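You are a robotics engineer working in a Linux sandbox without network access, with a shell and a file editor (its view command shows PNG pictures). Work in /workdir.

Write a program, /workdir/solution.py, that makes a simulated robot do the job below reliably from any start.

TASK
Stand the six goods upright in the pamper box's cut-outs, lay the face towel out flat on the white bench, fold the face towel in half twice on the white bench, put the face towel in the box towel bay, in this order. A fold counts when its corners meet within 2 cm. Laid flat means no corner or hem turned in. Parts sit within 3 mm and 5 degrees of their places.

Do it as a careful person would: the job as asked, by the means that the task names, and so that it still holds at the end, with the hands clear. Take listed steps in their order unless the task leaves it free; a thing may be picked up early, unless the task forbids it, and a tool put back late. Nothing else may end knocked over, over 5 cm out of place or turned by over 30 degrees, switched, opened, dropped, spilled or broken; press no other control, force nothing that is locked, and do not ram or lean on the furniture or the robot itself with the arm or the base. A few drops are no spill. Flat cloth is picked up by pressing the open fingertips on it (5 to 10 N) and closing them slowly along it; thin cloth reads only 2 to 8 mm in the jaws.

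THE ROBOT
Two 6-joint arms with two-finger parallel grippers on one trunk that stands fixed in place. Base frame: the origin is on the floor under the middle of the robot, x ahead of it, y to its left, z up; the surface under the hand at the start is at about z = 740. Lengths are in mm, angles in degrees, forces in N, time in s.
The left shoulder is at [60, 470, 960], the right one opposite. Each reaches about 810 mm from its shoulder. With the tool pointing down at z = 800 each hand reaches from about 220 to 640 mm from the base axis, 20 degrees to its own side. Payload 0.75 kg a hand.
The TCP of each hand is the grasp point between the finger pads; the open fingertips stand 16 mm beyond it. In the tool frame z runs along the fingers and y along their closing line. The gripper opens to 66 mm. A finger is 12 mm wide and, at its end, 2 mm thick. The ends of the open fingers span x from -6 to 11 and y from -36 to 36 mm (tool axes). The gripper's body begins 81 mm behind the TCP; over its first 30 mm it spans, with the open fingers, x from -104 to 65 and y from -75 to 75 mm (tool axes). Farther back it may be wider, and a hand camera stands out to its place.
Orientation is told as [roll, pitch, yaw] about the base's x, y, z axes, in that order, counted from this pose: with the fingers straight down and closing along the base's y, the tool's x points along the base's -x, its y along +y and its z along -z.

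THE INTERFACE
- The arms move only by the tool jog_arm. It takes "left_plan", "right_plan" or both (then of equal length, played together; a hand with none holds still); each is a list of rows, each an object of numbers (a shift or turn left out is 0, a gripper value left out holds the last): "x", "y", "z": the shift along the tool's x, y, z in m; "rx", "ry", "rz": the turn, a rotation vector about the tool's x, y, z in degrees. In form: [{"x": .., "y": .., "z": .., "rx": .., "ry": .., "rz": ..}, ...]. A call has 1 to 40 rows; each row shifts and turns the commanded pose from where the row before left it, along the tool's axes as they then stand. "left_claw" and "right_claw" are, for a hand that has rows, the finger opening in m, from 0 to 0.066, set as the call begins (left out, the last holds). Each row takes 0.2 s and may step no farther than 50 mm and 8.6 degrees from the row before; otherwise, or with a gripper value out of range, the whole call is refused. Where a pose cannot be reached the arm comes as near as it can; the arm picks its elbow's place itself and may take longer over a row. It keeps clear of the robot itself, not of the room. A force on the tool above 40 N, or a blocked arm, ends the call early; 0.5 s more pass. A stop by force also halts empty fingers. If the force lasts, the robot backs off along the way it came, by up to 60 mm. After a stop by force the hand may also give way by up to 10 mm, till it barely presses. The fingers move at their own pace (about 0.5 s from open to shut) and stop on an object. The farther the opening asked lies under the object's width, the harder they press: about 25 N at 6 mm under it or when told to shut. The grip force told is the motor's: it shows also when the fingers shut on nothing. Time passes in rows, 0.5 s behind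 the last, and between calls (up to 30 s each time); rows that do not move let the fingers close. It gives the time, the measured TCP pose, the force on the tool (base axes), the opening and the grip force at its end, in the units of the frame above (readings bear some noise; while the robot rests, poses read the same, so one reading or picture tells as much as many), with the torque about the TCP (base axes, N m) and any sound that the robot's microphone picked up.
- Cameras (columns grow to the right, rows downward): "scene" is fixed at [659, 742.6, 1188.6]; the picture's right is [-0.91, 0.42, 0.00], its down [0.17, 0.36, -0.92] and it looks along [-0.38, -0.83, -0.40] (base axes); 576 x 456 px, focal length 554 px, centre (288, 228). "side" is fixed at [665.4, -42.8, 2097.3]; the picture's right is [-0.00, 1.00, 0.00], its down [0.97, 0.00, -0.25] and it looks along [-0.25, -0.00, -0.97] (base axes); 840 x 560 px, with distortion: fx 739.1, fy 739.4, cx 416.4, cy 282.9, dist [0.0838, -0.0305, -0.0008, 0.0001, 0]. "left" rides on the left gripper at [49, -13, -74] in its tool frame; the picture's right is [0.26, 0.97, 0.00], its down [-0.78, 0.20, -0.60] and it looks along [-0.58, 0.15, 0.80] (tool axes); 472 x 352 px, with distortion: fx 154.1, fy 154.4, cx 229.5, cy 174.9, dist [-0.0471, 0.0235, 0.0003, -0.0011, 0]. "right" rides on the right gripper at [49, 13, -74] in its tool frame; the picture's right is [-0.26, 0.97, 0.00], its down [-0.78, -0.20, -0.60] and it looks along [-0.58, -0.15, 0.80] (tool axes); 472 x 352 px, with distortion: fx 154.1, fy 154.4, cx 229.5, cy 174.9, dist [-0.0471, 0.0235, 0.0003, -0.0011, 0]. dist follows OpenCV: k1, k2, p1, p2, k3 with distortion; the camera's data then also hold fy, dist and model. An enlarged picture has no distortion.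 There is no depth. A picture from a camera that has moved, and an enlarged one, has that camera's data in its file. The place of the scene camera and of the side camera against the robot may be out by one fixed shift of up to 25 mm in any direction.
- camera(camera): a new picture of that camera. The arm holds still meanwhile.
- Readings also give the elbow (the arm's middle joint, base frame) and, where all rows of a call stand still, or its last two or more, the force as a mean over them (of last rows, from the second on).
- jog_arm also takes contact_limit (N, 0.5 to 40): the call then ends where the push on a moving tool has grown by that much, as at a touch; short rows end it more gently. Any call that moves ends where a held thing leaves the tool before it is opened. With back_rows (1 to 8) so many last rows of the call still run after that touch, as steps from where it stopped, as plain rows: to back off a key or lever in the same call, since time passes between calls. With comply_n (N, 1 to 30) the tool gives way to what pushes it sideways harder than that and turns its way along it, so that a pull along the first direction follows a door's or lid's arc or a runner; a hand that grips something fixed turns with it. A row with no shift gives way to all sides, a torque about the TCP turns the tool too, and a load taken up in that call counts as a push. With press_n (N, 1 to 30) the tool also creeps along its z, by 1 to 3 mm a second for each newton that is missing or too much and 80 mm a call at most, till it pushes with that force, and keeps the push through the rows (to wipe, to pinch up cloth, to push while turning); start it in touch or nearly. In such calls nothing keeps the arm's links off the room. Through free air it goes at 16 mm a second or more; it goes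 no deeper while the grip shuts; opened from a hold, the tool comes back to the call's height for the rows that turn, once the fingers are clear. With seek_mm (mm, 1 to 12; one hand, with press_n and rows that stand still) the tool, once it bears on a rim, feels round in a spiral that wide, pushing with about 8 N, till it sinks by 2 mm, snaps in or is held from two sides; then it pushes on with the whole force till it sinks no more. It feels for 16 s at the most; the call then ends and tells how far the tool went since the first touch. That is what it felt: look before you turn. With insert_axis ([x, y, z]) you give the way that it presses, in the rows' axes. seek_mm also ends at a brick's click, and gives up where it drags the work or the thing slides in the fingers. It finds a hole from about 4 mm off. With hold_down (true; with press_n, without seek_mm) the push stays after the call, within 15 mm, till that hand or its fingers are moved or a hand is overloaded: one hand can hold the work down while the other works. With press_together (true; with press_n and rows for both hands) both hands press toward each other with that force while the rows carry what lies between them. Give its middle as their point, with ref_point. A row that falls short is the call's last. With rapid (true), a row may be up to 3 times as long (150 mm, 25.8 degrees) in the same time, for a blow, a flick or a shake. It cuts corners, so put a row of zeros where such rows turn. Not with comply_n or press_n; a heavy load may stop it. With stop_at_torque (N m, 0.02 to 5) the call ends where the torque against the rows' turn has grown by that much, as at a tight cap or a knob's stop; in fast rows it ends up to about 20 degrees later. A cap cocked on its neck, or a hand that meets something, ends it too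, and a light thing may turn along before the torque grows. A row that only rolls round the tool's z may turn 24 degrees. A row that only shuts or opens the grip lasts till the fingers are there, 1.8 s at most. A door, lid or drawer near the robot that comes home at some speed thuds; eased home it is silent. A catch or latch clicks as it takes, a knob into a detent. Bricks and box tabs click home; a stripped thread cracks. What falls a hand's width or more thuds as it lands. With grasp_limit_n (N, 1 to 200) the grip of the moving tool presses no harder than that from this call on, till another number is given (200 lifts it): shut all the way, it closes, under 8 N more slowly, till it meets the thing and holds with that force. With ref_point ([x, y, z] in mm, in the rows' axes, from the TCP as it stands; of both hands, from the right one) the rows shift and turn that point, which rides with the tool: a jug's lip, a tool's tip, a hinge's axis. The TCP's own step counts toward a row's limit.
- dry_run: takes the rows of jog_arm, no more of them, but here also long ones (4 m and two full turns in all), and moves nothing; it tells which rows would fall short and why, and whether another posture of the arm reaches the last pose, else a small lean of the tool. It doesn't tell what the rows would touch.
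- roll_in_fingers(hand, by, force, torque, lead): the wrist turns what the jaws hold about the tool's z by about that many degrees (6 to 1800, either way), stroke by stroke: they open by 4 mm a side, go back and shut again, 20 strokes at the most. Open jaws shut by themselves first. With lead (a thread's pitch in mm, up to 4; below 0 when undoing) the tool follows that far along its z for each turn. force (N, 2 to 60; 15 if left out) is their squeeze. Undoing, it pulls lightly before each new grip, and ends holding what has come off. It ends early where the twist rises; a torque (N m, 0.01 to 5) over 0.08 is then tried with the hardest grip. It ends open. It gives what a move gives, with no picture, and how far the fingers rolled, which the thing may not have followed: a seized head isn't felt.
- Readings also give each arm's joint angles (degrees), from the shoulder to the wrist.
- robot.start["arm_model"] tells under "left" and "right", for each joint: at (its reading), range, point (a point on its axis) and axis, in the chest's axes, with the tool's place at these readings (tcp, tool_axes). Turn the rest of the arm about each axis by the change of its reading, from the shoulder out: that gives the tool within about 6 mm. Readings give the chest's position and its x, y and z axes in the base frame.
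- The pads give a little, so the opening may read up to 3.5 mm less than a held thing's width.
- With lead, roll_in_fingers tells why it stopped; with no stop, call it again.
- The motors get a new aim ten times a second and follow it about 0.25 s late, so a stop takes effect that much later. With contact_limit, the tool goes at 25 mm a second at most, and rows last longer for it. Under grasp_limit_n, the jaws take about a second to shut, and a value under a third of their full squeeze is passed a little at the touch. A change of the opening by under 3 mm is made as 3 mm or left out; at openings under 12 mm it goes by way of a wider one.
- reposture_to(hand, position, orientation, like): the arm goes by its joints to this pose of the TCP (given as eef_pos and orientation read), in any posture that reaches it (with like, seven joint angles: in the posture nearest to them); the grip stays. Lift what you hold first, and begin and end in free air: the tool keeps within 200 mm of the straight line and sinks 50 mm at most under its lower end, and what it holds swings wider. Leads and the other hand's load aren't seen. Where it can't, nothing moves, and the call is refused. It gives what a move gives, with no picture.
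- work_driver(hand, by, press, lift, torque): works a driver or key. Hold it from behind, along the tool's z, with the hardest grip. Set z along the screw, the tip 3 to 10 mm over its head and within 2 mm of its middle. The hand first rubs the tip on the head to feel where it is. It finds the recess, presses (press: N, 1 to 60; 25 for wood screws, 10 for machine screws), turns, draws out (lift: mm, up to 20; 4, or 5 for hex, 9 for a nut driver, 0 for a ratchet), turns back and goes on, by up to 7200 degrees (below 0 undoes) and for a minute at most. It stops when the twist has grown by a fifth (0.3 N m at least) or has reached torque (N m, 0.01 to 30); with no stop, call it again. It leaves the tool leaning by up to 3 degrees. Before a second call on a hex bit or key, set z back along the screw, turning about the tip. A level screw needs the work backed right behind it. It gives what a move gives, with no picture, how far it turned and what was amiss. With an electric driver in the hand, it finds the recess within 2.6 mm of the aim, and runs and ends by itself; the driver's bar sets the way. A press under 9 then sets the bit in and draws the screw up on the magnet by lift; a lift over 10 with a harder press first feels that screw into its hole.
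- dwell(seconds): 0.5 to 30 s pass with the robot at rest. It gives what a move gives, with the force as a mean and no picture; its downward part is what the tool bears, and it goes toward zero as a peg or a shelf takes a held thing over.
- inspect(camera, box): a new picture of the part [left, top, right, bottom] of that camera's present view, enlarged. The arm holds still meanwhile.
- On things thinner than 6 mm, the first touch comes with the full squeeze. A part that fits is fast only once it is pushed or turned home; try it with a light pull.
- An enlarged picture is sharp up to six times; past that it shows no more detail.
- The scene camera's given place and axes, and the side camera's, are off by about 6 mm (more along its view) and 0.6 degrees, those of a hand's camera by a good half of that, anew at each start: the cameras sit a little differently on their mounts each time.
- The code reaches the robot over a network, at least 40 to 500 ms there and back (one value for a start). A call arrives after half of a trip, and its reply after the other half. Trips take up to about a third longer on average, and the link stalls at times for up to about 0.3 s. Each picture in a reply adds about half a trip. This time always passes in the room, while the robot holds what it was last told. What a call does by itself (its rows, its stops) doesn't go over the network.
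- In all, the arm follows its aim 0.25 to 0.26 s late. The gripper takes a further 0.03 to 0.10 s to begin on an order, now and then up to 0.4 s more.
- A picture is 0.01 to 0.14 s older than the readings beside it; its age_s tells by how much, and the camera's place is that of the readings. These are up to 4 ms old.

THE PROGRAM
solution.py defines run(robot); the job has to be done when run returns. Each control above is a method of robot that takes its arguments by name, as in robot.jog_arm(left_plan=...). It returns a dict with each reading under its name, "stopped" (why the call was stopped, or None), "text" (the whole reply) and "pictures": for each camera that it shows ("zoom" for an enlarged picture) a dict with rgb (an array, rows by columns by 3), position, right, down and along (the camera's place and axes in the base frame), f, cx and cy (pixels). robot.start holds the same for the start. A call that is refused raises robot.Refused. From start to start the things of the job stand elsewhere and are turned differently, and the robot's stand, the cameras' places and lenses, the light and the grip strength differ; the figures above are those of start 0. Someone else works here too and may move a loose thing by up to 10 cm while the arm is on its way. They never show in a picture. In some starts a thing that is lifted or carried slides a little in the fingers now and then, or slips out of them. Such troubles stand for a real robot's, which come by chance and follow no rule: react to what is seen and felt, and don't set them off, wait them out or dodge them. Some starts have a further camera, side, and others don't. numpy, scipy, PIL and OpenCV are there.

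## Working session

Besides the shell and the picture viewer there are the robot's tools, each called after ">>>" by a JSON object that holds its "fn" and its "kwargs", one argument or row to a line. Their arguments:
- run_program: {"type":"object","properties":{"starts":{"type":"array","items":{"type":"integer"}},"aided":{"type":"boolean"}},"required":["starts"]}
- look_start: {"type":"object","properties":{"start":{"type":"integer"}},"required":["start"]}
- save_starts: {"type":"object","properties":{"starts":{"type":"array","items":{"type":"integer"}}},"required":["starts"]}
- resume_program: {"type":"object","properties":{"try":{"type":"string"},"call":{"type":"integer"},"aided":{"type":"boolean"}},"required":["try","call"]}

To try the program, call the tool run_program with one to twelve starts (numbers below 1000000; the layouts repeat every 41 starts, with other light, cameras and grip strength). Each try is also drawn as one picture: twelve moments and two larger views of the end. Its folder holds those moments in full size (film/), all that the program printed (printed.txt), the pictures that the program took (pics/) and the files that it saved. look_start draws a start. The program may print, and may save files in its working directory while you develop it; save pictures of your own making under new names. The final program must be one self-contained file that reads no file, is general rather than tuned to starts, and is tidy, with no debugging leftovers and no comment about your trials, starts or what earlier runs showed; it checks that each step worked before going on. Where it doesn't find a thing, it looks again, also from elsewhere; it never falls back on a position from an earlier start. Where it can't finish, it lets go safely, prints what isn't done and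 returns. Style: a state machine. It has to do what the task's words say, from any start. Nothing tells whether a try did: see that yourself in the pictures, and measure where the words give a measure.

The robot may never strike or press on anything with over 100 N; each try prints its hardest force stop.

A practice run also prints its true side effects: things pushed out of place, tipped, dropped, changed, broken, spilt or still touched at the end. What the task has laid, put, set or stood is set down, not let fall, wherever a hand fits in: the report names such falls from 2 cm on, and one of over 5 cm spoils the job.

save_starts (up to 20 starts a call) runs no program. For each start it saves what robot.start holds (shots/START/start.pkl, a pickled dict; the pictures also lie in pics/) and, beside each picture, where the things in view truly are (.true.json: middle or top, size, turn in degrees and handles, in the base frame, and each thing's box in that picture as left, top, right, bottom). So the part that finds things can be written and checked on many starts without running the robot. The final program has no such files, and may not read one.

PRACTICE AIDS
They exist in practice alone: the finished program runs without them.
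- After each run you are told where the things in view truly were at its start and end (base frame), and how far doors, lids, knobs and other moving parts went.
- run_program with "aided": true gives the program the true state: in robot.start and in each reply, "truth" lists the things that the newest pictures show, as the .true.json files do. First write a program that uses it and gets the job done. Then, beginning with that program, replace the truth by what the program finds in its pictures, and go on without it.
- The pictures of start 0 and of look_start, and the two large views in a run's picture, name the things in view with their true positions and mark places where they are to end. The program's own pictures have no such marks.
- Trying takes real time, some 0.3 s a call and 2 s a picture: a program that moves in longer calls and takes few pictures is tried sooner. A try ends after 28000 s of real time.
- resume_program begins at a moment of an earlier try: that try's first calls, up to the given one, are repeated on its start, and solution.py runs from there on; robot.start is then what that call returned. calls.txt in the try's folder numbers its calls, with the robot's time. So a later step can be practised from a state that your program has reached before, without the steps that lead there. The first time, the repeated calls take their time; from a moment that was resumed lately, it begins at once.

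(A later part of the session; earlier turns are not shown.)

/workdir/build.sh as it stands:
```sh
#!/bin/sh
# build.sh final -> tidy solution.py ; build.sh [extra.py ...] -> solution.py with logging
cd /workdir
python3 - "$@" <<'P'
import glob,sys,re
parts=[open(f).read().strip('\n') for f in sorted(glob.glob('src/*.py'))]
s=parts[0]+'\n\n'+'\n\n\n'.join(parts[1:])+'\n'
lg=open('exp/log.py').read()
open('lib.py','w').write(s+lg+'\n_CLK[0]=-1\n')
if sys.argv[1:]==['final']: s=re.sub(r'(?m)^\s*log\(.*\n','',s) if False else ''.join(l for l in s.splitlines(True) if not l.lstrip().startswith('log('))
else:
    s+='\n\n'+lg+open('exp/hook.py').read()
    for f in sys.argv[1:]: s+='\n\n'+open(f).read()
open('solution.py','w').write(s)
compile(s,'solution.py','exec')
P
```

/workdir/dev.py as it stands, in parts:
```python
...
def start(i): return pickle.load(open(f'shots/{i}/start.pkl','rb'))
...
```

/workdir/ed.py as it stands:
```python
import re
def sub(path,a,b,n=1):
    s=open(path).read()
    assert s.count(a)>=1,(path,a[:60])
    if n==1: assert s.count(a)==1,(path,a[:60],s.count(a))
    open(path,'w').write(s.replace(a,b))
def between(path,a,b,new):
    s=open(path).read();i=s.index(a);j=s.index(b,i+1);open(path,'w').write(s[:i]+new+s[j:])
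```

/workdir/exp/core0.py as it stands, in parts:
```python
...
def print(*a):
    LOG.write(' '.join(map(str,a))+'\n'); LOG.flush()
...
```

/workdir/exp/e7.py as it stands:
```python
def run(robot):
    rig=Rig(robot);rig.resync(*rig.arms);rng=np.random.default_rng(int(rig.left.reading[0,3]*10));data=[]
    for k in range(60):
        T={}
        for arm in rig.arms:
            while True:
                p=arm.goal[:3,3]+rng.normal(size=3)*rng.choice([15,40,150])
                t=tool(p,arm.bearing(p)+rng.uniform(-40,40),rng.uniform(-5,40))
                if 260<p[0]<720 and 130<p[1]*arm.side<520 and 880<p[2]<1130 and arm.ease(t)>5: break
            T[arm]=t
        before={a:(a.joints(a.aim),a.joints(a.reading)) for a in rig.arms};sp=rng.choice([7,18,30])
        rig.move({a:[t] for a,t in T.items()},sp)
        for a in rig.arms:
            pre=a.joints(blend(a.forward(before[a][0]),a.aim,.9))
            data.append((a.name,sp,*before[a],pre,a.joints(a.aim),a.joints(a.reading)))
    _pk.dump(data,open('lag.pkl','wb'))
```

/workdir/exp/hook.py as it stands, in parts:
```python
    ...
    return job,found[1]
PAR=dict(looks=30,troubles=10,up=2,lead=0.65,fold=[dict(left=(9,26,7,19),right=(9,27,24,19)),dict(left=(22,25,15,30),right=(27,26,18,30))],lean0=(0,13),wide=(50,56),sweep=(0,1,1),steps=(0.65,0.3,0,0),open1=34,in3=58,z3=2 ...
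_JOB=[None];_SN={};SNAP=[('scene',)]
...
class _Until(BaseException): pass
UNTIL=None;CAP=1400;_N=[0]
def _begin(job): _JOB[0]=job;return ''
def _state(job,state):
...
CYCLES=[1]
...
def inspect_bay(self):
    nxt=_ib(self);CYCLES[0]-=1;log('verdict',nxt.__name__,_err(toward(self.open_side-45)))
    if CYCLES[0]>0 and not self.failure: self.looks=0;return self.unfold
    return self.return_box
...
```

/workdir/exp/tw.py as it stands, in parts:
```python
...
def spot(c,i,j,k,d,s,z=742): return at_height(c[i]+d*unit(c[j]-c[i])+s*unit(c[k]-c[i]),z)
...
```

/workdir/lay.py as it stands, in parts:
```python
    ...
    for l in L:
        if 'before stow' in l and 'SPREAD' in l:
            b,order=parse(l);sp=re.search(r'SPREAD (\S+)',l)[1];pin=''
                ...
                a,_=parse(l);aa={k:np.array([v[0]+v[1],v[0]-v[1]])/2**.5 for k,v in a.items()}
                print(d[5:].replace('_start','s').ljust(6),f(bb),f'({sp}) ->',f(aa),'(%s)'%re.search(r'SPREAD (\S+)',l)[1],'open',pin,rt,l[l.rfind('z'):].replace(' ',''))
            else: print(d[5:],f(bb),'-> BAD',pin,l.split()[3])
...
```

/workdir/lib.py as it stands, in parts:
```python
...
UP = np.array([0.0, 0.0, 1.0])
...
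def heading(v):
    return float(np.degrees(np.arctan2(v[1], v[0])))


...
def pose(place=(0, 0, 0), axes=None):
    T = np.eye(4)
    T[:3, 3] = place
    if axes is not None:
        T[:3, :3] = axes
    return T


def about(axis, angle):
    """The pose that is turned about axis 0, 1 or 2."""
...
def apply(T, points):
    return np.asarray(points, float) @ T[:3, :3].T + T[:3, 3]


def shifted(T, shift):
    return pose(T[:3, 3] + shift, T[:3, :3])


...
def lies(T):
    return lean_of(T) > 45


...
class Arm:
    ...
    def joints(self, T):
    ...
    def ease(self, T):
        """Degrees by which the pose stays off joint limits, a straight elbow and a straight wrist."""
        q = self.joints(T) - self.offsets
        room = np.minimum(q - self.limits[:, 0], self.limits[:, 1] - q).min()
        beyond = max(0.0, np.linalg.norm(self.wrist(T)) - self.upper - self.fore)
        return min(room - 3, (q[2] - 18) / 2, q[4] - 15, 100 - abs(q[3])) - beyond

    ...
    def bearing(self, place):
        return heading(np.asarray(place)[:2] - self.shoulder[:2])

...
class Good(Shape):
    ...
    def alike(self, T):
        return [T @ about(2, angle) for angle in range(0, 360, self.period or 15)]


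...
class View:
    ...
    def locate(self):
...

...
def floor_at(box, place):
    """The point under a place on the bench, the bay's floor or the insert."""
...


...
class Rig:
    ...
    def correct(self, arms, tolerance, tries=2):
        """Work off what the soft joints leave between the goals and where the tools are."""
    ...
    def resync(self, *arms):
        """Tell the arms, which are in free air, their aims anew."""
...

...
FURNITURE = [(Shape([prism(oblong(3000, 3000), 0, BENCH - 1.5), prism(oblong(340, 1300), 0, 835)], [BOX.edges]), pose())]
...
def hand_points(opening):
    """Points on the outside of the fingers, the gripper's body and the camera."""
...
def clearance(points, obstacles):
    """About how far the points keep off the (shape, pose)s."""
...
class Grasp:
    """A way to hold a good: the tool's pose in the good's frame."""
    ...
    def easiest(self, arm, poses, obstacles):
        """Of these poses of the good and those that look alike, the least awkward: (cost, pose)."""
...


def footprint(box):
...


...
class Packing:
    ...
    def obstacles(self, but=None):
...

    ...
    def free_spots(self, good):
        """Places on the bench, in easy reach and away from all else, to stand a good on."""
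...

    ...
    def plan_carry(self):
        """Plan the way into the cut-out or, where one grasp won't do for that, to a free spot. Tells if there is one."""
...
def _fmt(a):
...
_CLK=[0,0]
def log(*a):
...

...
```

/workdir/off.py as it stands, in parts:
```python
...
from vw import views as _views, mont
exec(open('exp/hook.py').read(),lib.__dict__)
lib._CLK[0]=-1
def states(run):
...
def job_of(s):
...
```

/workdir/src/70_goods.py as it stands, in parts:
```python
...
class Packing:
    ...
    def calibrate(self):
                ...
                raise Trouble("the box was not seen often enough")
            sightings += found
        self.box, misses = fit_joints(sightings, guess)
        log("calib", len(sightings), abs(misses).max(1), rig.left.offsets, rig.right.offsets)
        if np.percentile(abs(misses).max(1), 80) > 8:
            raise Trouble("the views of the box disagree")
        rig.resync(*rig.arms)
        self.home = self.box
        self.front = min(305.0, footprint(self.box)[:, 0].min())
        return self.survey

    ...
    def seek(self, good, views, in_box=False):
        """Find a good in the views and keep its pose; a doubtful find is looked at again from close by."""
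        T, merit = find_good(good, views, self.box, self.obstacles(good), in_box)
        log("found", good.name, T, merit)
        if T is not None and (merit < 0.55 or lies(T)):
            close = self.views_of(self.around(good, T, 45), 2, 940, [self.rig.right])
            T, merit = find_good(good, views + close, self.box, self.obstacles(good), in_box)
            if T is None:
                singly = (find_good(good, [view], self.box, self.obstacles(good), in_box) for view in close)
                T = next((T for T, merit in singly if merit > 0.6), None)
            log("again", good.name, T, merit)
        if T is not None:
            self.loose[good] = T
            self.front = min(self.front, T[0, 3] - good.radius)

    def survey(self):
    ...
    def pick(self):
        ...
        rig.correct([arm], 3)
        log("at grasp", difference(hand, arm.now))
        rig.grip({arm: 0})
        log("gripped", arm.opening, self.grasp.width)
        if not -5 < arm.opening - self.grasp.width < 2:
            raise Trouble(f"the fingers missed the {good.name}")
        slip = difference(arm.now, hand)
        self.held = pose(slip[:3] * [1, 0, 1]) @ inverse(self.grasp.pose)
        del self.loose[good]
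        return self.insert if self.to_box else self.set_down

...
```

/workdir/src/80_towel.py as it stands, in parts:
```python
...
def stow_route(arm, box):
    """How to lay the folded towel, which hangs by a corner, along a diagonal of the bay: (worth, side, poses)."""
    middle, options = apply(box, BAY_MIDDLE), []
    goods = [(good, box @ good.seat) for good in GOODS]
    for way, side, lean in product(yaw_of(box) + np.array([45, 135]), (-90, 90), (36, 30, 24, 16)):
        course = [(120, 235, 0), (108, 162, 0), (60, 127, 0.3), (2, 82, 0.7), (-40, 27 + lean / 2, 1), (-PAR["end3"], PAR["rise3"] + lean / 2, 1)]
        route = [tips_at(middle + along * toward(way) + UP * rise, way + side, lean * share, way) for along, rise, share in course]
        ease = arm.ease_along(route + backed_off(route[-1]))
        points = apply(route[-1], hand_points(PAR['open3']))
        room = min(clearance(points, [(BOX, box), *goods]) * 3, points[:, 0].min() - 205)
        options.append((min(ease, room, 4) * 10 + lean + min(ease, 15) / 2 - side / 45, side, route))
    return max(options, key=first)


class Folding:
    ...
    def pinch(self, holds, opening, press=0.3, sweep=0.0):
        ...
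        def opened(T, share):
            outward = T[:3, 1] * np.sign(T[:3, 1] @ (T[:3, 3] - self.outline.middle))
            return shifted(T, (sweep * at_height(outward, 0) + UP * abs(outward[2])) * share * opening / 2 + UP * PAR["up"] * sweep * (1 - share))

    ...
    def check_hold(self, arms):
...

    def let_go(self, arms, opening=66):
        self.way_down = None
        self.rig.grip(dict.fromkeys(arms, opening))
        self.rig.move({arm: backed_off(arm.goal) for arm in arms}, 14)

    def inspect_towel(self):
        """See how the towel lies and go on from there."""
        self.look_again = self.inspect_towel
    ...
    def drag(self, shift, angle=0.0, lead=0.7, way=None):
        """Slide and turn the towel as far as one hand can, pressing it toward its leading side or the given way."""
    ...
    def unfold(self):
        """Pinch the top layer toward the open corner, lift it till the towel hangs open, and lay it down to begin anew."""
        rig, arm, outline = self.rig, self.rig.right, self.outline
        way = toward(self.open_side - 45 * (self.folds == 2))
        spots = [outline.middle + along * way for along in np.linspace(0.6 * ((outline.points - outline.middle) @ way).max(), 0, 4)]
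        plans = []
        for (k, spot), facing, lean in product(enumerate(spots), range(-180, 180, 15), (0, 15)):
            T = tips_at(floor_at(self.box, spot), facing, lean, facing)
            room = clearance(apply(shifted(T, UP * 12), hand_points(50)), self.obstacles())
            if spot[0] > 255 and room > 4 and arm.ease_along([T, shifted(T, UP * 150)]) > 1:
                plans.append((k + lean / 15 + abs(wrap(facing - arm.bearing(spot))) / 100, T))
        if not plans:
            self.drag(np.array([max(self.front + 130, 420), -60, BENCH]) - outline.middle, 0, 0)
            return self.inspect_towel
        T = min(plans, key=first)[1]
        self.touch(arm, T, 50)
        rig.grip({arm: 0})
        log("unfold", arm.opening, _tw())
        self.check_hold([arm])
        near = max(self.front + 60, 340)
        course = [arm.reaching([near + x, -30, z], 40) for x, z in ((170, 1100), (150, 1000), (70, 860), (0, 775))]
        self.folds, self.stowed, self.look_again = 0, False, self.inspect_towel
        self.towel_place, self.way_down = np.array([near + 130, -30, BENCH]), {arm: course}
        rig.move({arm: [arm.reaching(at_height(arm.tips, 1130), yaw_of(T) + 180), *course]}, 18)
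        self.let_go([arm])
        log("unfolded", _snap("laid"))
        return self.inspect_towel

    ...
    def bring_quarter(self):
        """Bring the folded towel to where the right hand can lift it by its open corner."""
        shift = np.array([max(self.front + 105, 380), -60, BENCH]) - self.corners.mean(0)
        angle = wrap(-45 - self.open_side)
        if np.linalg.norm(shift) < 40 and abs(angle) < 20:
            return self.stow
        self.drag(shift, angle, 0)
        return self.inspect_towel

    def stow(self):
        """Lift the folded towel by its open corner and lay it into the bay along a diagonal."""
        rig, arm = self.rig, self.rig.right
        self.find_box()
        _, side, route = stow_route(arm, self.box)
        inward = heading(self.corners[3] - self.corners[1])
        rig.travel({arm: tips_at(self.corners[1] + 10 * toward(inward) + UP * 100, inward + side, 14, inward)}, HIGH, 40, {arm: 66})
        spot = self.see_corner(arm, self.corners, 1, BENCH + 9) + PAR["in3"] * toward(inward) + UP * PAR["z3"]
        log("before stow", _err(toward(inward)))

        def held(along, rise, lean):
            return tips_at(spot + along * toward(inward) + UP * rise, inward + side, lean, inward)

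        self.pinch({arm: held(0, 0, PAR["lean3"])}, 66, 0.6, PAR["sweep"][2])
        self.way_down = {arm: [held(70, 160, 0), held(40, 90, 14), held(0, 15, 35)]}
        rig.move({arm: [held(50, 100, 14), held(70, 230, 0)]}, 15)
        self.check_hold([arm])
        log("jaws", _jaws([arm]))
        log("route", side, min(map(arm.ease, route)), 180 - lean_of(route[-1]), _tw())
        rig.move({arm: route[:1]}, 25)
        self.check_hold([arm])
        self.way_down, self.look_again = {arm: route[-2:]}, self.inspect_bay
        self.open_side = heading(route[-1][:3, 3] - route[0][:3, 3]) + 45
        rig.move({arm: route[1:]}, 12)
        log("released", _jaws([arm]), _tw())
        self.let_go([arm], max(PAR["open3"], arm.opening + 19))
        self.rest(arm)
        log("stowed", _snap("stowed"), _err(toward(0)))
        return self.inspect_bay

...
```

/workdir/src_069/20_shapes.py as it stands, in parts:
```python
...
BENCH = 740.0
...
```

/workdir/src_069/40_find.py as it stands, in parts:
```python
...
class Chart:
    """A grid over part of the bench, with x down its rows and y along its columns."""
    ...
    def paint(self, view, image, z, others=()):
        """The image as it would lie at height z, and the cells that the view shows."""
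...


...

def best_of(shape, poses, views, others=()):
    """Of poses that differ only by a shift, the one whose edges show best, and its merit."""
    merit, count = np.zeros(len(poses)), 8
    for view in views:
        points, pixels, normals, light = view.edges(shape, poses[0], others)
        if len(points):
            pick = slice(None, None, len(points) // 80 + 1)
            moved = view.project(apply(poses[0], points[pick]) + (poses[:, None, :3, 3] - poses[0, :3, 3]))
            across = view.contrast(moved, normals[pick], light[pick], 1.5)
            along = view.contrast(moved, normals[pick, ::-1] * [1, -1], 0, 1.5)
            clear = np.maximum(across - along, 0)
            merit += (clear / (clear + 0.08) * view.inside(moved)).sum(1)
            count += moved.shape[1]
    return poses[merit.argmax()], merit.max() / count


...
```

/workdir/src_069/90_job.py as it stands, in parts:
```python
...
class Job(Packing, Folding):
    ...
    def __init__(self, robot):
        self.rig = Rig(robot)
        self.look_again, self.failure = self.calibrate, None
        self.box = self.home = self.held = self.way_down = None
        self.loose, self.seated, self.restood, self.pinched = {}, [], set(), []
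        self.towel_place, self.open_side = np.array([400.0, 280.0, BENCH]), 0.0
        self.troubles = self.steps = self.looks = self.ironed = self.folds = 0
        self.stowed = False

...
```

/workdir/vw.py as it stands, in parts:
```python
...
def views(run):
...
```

View /workdir/dbg/a.png

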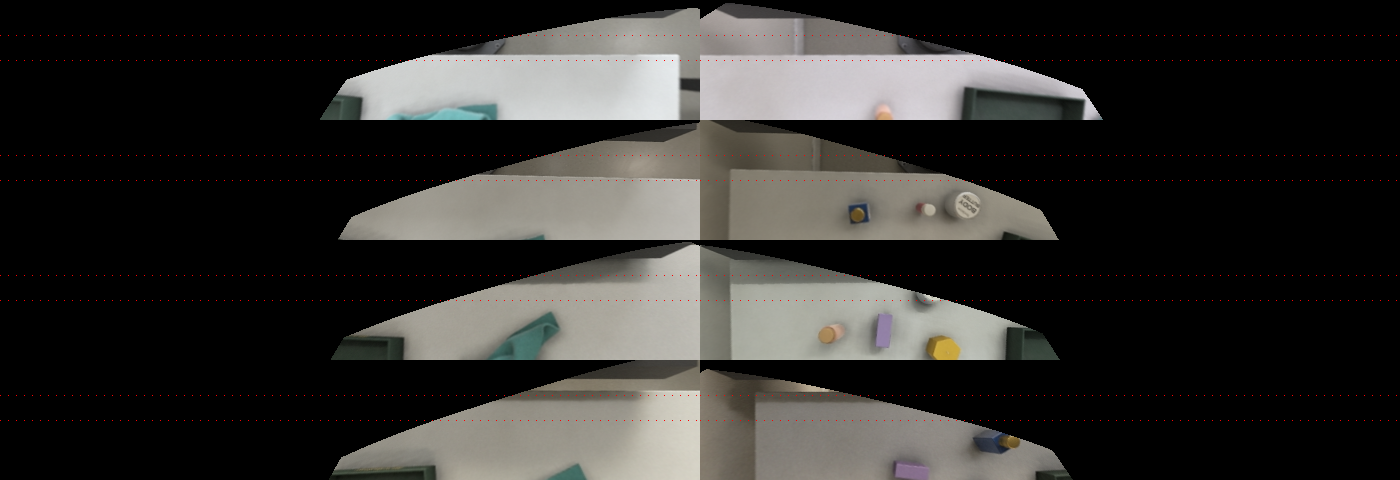

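```bash
cd /workdir && cat > /tmp/a.py <<'E'
import off,lib,numpy as np
from lib import *
S=[s for s in off.states('085_start24') if s[1]=='make_room'];print([s[0] for s in S])
job=off.job_of(S[2]);arm=job.rig.right;g=job.good;start=job.loose[g];obs=job.obstacles(g);print(g.name,lib._fmt(start),heading(start[:3,2]),[(o.name,T[:2,3].round()) for o,T in obs[1:]],job.box[:2,3],[s[:2,3] for s in job.free_spots(g)])
for st in (start,start@pose(UP*g.height)@about(0,180)):
  for facing in (0,90):
    for tilt in (35,45,55,60,75,90,105,120):
        G=Grasp(g,facing,tilt);out=[]
        for T in g.alike(st):
            h=T@G.pose;out.append((round(arm.ease(h)),round(h[2,2],2),round(clearance(apply(h,hand_points(G.opening)),obs),1),round(clearance(apply(h,hand_points(G.opening)),FURNITURE),1)))
        if G.width>30: print(facing,tilt,G.width,[tuple(map(float,o)) for o in out if o[1]<0])
E
python3 - < /tmp/a.py; sed -n '/^class Good/,/^GOODS/p' src/20_shapes.py
```

```text
[126, 138, 161, 180, 198, 221, 244, 262, 285, 304]
guest soap [368.7 -337.0 752.0 yaw 140.3 lean 90.0] -129.69204216859043 [('salts tube', array([ 526., -284.])), ('bath oil bottle', array([ 537., -539.])), ('lip balm', array([ 685., -344.])), ('butter tin', array([503., -52.])), ('beeswax candle', array([ 494., -174.]))] [ 371.83199784 -103.99274496] [array([ 340., -540.]), array([ 390., -540.])]
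90 35 58.0 [(-28.0, -0.57, 134.4, -22.9)]
90 45 58.0 [(-29.0, -0.71, 122.2, 0.9)]
90 55 58.0 [(-25.0, -0.82, 118.2, 4.5)]
90 60 58.0 [(-17.0, -0.87, 111.4, 4.5)]
90 75 58.0 [(-2.0, -0.97, 89.1, 4.7)]
90 90 58.0 [(13.0, -1.0, 68.7, 5.5)]
90 105 58.0 [(11.0, -0.97, 51.7, 4.3)]
90 120 58.0 [(6.0, -0.87, 39.3, 3.8)]
90 35 58.0 [(13.0, -0.57, 8.1, -22.9)]
90 45 58.0 [(20.0, -0.71, -1.3, 0.9)]
90 55 58.0 [(26.0, -0.82, -1.6, 4.5)]
90 60 58.0 [(29.0, -0.87, -0.7, 4.5)]
90 75 58.0 [(35.0, -0.97, 15.0, 4.7)]
90 90 58.0 [(16.0, -1.0, 33.2, 5.5)]
90 105 58.0 [(-1.0, -0.97, 59.4, 4.3)]
90 120 58.0 [(-15.0, -0.87, 88.8, 3.8)]
class Good(Shape):
    """A good as a stack of (outline, foot, top) parts; its frame lies in the middle of its foot.

    `period` is the turn after which it looks the same (0 if round), `grip` the height at which it
    is held and `tint` the span of its redness and blueness with the height of that colour.
    """

    def __init__(self, name, parts, bevel, period, place, grip, tint, marks=()):
        edges = [rim(ring(diameter), z, light=-1, step=2) for diameter, z in marks]
        for outline, low, high in parts:
            edges += [rim(outline, low, cap=-1, crease=low > 0, bevel=bevel * (low == 0), step=2),
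                      rim(outline, high, bevel=bevel, step=2),
                      posts(outline, low, high, bevel=bevel * (len(outline) < 9), step=2)]
        super().__init__([prism(*part) for part in parts], edges)
        self.name, self.period, self.grip, self.tint = name, period, grip, tint
        self.outline = parts[0][0]
        self.height = parts[-1][2]
        self.radius = float(np.linalg.norm(self.outline, axis=1).max())
        self.seat = pose([*place, HOLE_FLOOR])

    def width(self, facing):
        return float(np.ptp(self.outline @ toward(facing + 90)[:2]))

    def alike(self, T):
        return [T @ about(2, angle) for angle in range(0, 360, self.period or 15)]


BENCH = 740.0
WALL_TOP, INSERT_TOP, HOLE_FLOOR, BAY_FLOOR = 38.4, 31.0, 14.0, 4.0
BAY_MIDDLE = np.array([0.0, -65.0, BAY_FLOOR])
GOODS = [
```

```bash
cd /workdir && cat > /tmp/a.py <<'E'
import off,lib,numpy as np
from lib import *
S=[s for s in off.states('085_start24') if s[1]=='make_room']
job=off.job_of(S[2]);arm=job.rig.right;g=job.good;start=job.loose[g];obs=job.obstacles(g);spots=job.free_spots(g)
middle = floor_at(job.box, apply(start, UP * g.height / 2));print(middle)
turns = [about(2, arm.bearing(spot[:3, 3]) + 180 - heading(start[:3, 2])) for spot in spots]
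ends=[S @ R @ shifted(start, -middle) for S, R in zip(spots, turns)]
print([lib._fmt(e) for e in ends])
for tilt in (75,90,105):
  G=Grasp(g,90,tilt);print(G.easiest(arm,[start],obs)[0],G.easiest(arm,ends,obs)[0])
  for T in g.alike(ends[1]):
    h=T@G.pose
    if h[2,2]<0: print(arm.joints(h).round(),arm.ease(h),clearance(apply(h,hand_points(G.opening)),obs+FURNITURE))
print(arm.limits.round());print(job.plan_carry())
E
python3 - < /tmp/a.py; sed -n '/^12[6-9]\|^13[0-9]\|^15[7-9]\|^16[01]/p' runs/085_start24/log.txt | cut -c1-120 | grep -v " box "
```

```text
[ 353.37981776 -355.47645733  740.        ]
['[363.3 -545.8 752.0 yaw 75.9 lean 90.0]', '[413.5 -545.0 752.0 yaw 78.0 lean 90.0]']
inf inf
[-12.  29. 128.   0.   8. 180.] -8.263482431086942 4.685553400256936
20.090484922890084 inf
[-12.  33. 116.  -0.  31. 180.] -8.263482431086999 5.5
23.005064882387302 inf
[-12.  40. 103.  -0.  52. 180.] -8.263482431087027 4.349088641623553
[[-175.  175.]
 [ -93.   81.]
 [  -9.  167.]
 [-175.  175.]
 [-105.  126.]
 [-175.  175.]]
False
126   238 again guest soap [368.8 -337.2 752.0 yaw 140.4 lean 90.0] 0.52
126   238 == choose 
126   238 == pick 
126   238 == make_room 
126   238 plan bath oil bottle False 9.59 0 32.00
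126   238 == pick 
126   238 plan bath oil bottle False 9.59 0 32.00
128   247 close bath oil bottle [1.15 1.5 0.0 0.0 0.0 -5.07] 0.61
130   248 last [0.25 0.44 0.0 0.0 0.0 -0.03] 0.56
131   251 at grasp [-1.27 1.43 -0.4 -0.25 -0.03 -0.09]
132   252 gripped 31.30 32.00
132   252 == set_down 
134   258 held bath oil bottle [0.7 -0.3 -5.37 -0.01 0.96 0.07]
138   264 == choose 
138   264 == pick 
138   264 == make_room 
138   264 TROUBLE there is no way to take the guest soap
138   264 == recover 
157   304 again lip balm [684.9 -344.3 740.0 yaw 0.0 lean 0.0] 0.45
157   304 found guest soap [335.5 -373.1 752.0 yaw -40.3 lean 90.0] 0.91
161   321 again guest soap [368.7 -337.0 752.0 yaw 140.3 lean 90.0] 0.48
161   321 == choose 
161   321 == pick 
161   321 == make_room 
161   321 TROUBLE there is no way to take the guest soap
161   321 == recover 
```

```bash
cd /workdir && cat > /tmp/e.py <<'E'
from ed import sub,between
f='src/40_find.py'
sub(f,'''def best_of(shape''','''def front_edge(views):
    """The x beyond which the bench is plain: that of its front edge, or of a shadow along it."""
    chart, steps = Chart((196, -560), (320, 560), 2), []
    for view in views:
        colours, shown = chart.paint(view, view.colours, BENCH)
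        steps.append(np.ma.array(np.linalg.norm(colours[4:] - colours[:-4], axis=2), mask=~(shown[4:] & shown[:-4])))
    return chart.spots[4:, 0, 0][np.ma.median(np.ma.hstack(steps), 1).filled(1) > 0.1].max(initial=200)


def best_of(shape''')
f='src/70_goods.py'
sub(f,'''        self.front = min(305.0, footprint(self.box)[:, 0].min())
''','''        for arm in rig.arms:
            views[arm][0].locate()
        self.front = min(front_edge([views[arm][0] for arm in rig.arms]), footprint(self.box)[:, 0].min())
        log("front", self.front)
''')
sub(f,'''            self.loose[good] = T
            self.front = min(self.front, T[0, 3] - good.radius)
''','''            flipped = T @ pose(UP * good.height) @ about(0, 180)
            ways = [T, flipped] if lies(T) and len(good.solids) == 1 else [T]
            self.loose[good] = min(ways, key=lambda T: np.linalg.norm(T[:3, 3] - self.taken_at))
''')
sub(f,'''        del self.loose[good]
''','''        self.taken_at = self.loose.pop(good)[:3, 3]
''')
sub(f,'arm.bearing(spot[:3, 3]) + 180 - heading','arm.bearing(spot[:3, 3]) - heading')
sub('src/90_job.py','''self.open_side = np.array([400.0, 280.0, BENCH]), 0.0''','''self.open_side, self.taken_at = np.array([400.0, 280.0, BENCH]), 0.0, UP''')
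f='src/80_towel.py'
sub(f,''' + UP * PAR["up"] * sweep * (1 - share))''',')')
sub(f,'''for arm in arms}, 14)

    def inspect_towel''','''for arm in arms}, 14)
        self.rig.resync(*arms)

    def inspect_towel''')
sub(f,'self.drag(shift, angle, 0)','self.drag(shift, np.clip(angle, -35, 35), 0)')
sub(f,'''        self.check_hold([arm])
        self.way_down, self.look_again''','''        self.check_hold([arm])
        rig.correct([arm], 8)
        self.way_down, self.look_again''')
sub(f,'''        course = [(120, 235, 0), (108, 162, 0), (60, 127, 0.3), (2, 82, 0.7), (-40, 27 + lean / 2, 1), (-PAR["end3"], PAR["rise3"] + lean / 2, 1)]
''','''        A, H, E = PAR["A"], 220 - PAR["in3"], PAR["end3"]
        course = [(A + 12, 235, 0), (A, H, 0), (A - 0.286 * (A + E), 0.785 * H, 0.3), (A - 0.63 * (A + E), 0.506 * H, 0.7), (20 - E, 27 + lean / 2, 1), (-E, PAR["rise3"] + lean / 2, 1)]
''')
sub(f,'''PAR["lean3"])}, 66, 0.6''','''PAR["lean3"])}, PAR["wide"][2], 0.6''')
h='exp/hook.py'
sub(h,'up=2,lead=0.65,fold=[dict(left=(9,26,7,19),right=(9,27,24,19))','A=108,lead=0.65,fold=[dict(left=(9,23,7,19),right=(9,25,24,19))')
sub(h,'wide=(50,56)','wide=(50,47,66)')
sub(h,'def _begin(job): _JOB[0]=job;return \'\'','''VARIANTS=[];_V=[0]
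def _variant():
    if not VARIANTS: return
    v=VARIANTS[_V[0]%len(VARIANTS)];PAR.update(_PAR0);PAR.update(v);log('variant',_V[0]%len(VARIANTS),v)
_PAR0={}
def _begin(job):
    _JOB[0]=job;_PAR0.update(PAR)
    try:
        with open('/workdir/dbg/counter','ab') as f: f.write(b'x');f.flush();_V[0]=f.tell()
    except Exception: _V[0]=int(abs(job.rig.left.reading[0,3])*10)
    _variant();return \'\'''')
sub(h,'if CYCLES[0]>0 and not self.failure: self.looks=0;return self.unfold','if CYCLES[0]>0 and not self.failure and _CLK[1]<CAP-250: self.looks=0;_V[0]+=1;_variant();return self.unfold')
E
python3 - < /tmp/e.py && grep -n "class Shape" -A12 src/20_shapes.py | grep solids; grep -n "self.front" src/70_goods.py | cut -c1-150; python3 spr.py 085 069 | cut -c1-150
```

```text
68-    """A thing as convex solids that hide and edges that show."""
70-    def __init__(self, solids, edges):
71-        self.solids = solids
83:        self.front = min(front_edge([views[arm][0] for arm in rig.arms]), footprint(self.box)[:, 0].min())
84:        log("front", self.front)
156:            steady = holes[:, 0].min() > self.front + 10 and footprint(end)[:, 0].min() > max(200, self.front - 70)
215:            ends = [T for T in ends if footprint(T)[:, 0].min() > max(200, self.front - 70) and slide_is_free(self.box, T, self.loose)]
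432:        places = [upright([x, -410, BENCH], yaw_of(self.box)) for x in np.arange(max(self.front + 140, 380), 600, 25)]
adj 0.39 069s0@229#1 from 0.27 k[3 2] d[2. 1.] m[0.82, 0.53] sep 220 jaw 4.3 5.9 half 132
adj 0.42 069s13@209#1 from 0.27 k[3 2] d[5. 5.] m[0.81, 0.73] sep 231 jaw 4.0 4.7 half 138
adj 0.55 069s30@209#1 from 0.24 k[3 2] d[6. 7.] m[0.85, 0.32] sep 222 jaw 5.8 9.9 half 132
adj 0.57 085s30@209#1 from 0.24 k[3 2] d[8. 9.] m[0.87, 0.3] sep 222 jaw 4.2 10.6 half 132
adj 0.86 085s38@217#1 from 0.26 k[3 2] d[3. 2.] m[0.8, 0.64] sep 228 jaw 4.5 3.8 half 132
adj X stopped in row 1 (right hand): 069s24@499#4 from 0.95 k[2 3] d[4. 8.] m[0.76, 0.56] sep 298 jaw 4.1 4.4 half 150
adj X stopped in row 4 (right hand): 085s21@200#1 from 0.27 k[3 2] d[4. 5.] m[0.79, 0.8] sep 231 jaw 4.9 3.0 half 
adj X stopped in row 5 (right hand): 085s17@203#1 from 0.26 k[3 2] d[5. 5.] m[0.6, 0.83] sep 221 jaw 3.8 6.4 half 
adj X the fingers have no hold of th 085s29@338#2 from 0.76 k[3 0] d[6. 1.] m[0.34, 0.63] sep 302 jaw 0.0 3.8 half 
adj X the fingers have no hold of th 085s29@408#3 from 0.77 k[3 0] d[2. 4.] m[0.41, 0.75] sep 298 jaw 0.0 4.3 half 
diag 0.49 069s29@534#3 from 0.38 k[0 2] d[1. 1.] m[0.75, 0.61] sep 239 jaw 6.9 6.0 half 144
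diag 0.51 085s21@562#4 from 0.47 k[1 3] d[3. 8.] m[0.78, 0.78] sep 324 jaw 4.0 3.7 half 180
nocorner 0.38 069s29@509#2 from 0.26 k[0 3] d[127. 116.] m[0.48, 0.21] sep 218 jaw 9.8 4.2 half 120
nocorner 0.38 085s38@595#4 from 0.29 k[0 2] d[144.   1.] m[0.21, 0.88] sep 225 jaw 7.7 3.8 half 174
nocorner 0.43 069s33@248#1 from 0.29 k[0 1] d[ 5. 70.] m[0.82, 0.28] sep 232 jaw 4.2 8.3 half 180
nocorner 0.62 085s34@434#3 from 0.34 k[2 0] d[ 3. 61.] m[0.74, 0.33] sep 224 jaw 3.9 7.6 half 180
nocorner 0.69 069s13@262#2 from 0.42 k[3 1] d[ 9. 75.] m[0.67, 0.47] sep 323 jaw 4.0 7.4 half 162
nocorner 0.69 085s29@260#1 from 0.27 k[3 1] d[ 2. 83.] m[0.83, 0.19] sep 202 jaw 4.5 7.3 half 150
nocorner 0.71 085s18@221#1 from 0.24 k[3 1] d[ 3. 85.] m[0.81, 0.21] sep 247 jaw 3.8 4.6 half 168
nocorner 0.71 085s38@629#5 from 0.38 k[0 1] d[108.  10.] m[0.33, 0.44] sep 312 jaw 3.5 3.8 half 168
nocorner 0.77 085s29@431#4 from 0.75 k[3 2] d[  2. 134.] m[0.42, 0.32] sep 321 jaw 4.9 8.1 half 156
nocorner 0.8 069s28@325#1 from 0.24 k[3 1] d[ 2. 90.] m[0.82, 0.26] sep 239 jaw 3.8 4.6 half 132
nocorner 0.8 069s33@404#3 from 0.22 k[3 1] d[56. 38.] m[0.22, 0.27] sep 147 jaw 5.1 8.7 half 126
nocorner 0.8 085s17@250#2 from 0.33 k[3 2] d[134.   6.] m[0.75, 0.79] sep 206 jaw 5.2 4.1 half 168
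nocorner 0.82 069s24@227#1 from 0.28 k[3 1] d[ 1. 71.] m[0.82, 0.24] sep 228 jaw 5.4 6.5 half 150
nocorner 0.82 069s24@408#3 from 0.38 k[1 0] d[ 9. 34.] m[0.75, 0.54] sep 222 jaw 3.7 7.1 half 120
nocorner 0.9 085s21@294#2 from 0.47 k[3 2] d[107.   2.] m[0.74, 0.63] sep 273 jaw 6.2 3.4 half 156
nocorner 0.9 085s34@209#1 from 0.24 k[3 1] d[37. 87.] m[0.57, 0.44] sep 247 jaw 7.1 3.7 half 150
nocorner 0.92 069s29@366#1 from 0.29 k[0 3] d[49.  1.] m[0.3, 0.84] sep 223 jaw 6.1 3.9 half 132
nocorner 0.97 069s30@286#2 from 0.6 k[3 0] d[ 8. 34.] m[0.72, 0.42] sep 267 jaw 2.9 7.0 half 132
nocorner X stopped in row 21 (left hand): 069s33@335#2 from 0.44 k[1 2] d[ 3. 82.] m[0.47, 0.21] sep 178 jaw 7.8 1.9 half 
good adj ['126', '132', '138', '144', '132', '138', '150', '144', '138', '132', '138', '138', '138', '144', '144', '138', '144', '144', '144', '126', 
```

```bash
cd /workdir && sed -i 's/CAP=1400/CAP=1650/;s/_CLK\[1\]<CAP-250/_CLK[1]<1150/' exp/hook.py && cat > exp/p.py <<'E'
CYCLES[0]=2
VARIANTS[:]=[dict(A=108),dict(A=86),dict(in3=46,wide=(50,47,54),A=102,end3=68),dict(A=68)]
E
rm -f dbg/counter; python3 - <<'E'
from ed import sub
sub('lay.py',"        if 'before stow' in l and","        if ' variant ' in l: var=l.split()[3]\n        if 'before stow' in l and")
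sub('lay.py',"b=None\n    for l","b=None;var=''\n    for l")
sub('lay.py',"print(d[5:].replace('_start','s').ljust(6),f(bb)","print('V'+var,d[5:].replace('_start','s').ljust(6),f(bb)")
sub('lay.py',"'open',pin,rt,l[l.rfind('z'):].replace(' ',''))","pin,rt[:-3],'D',f({k:aa[k]-bb[k] for k in aa}))")
E
./build.sh exp/p.py
```

```text
(no output)
```

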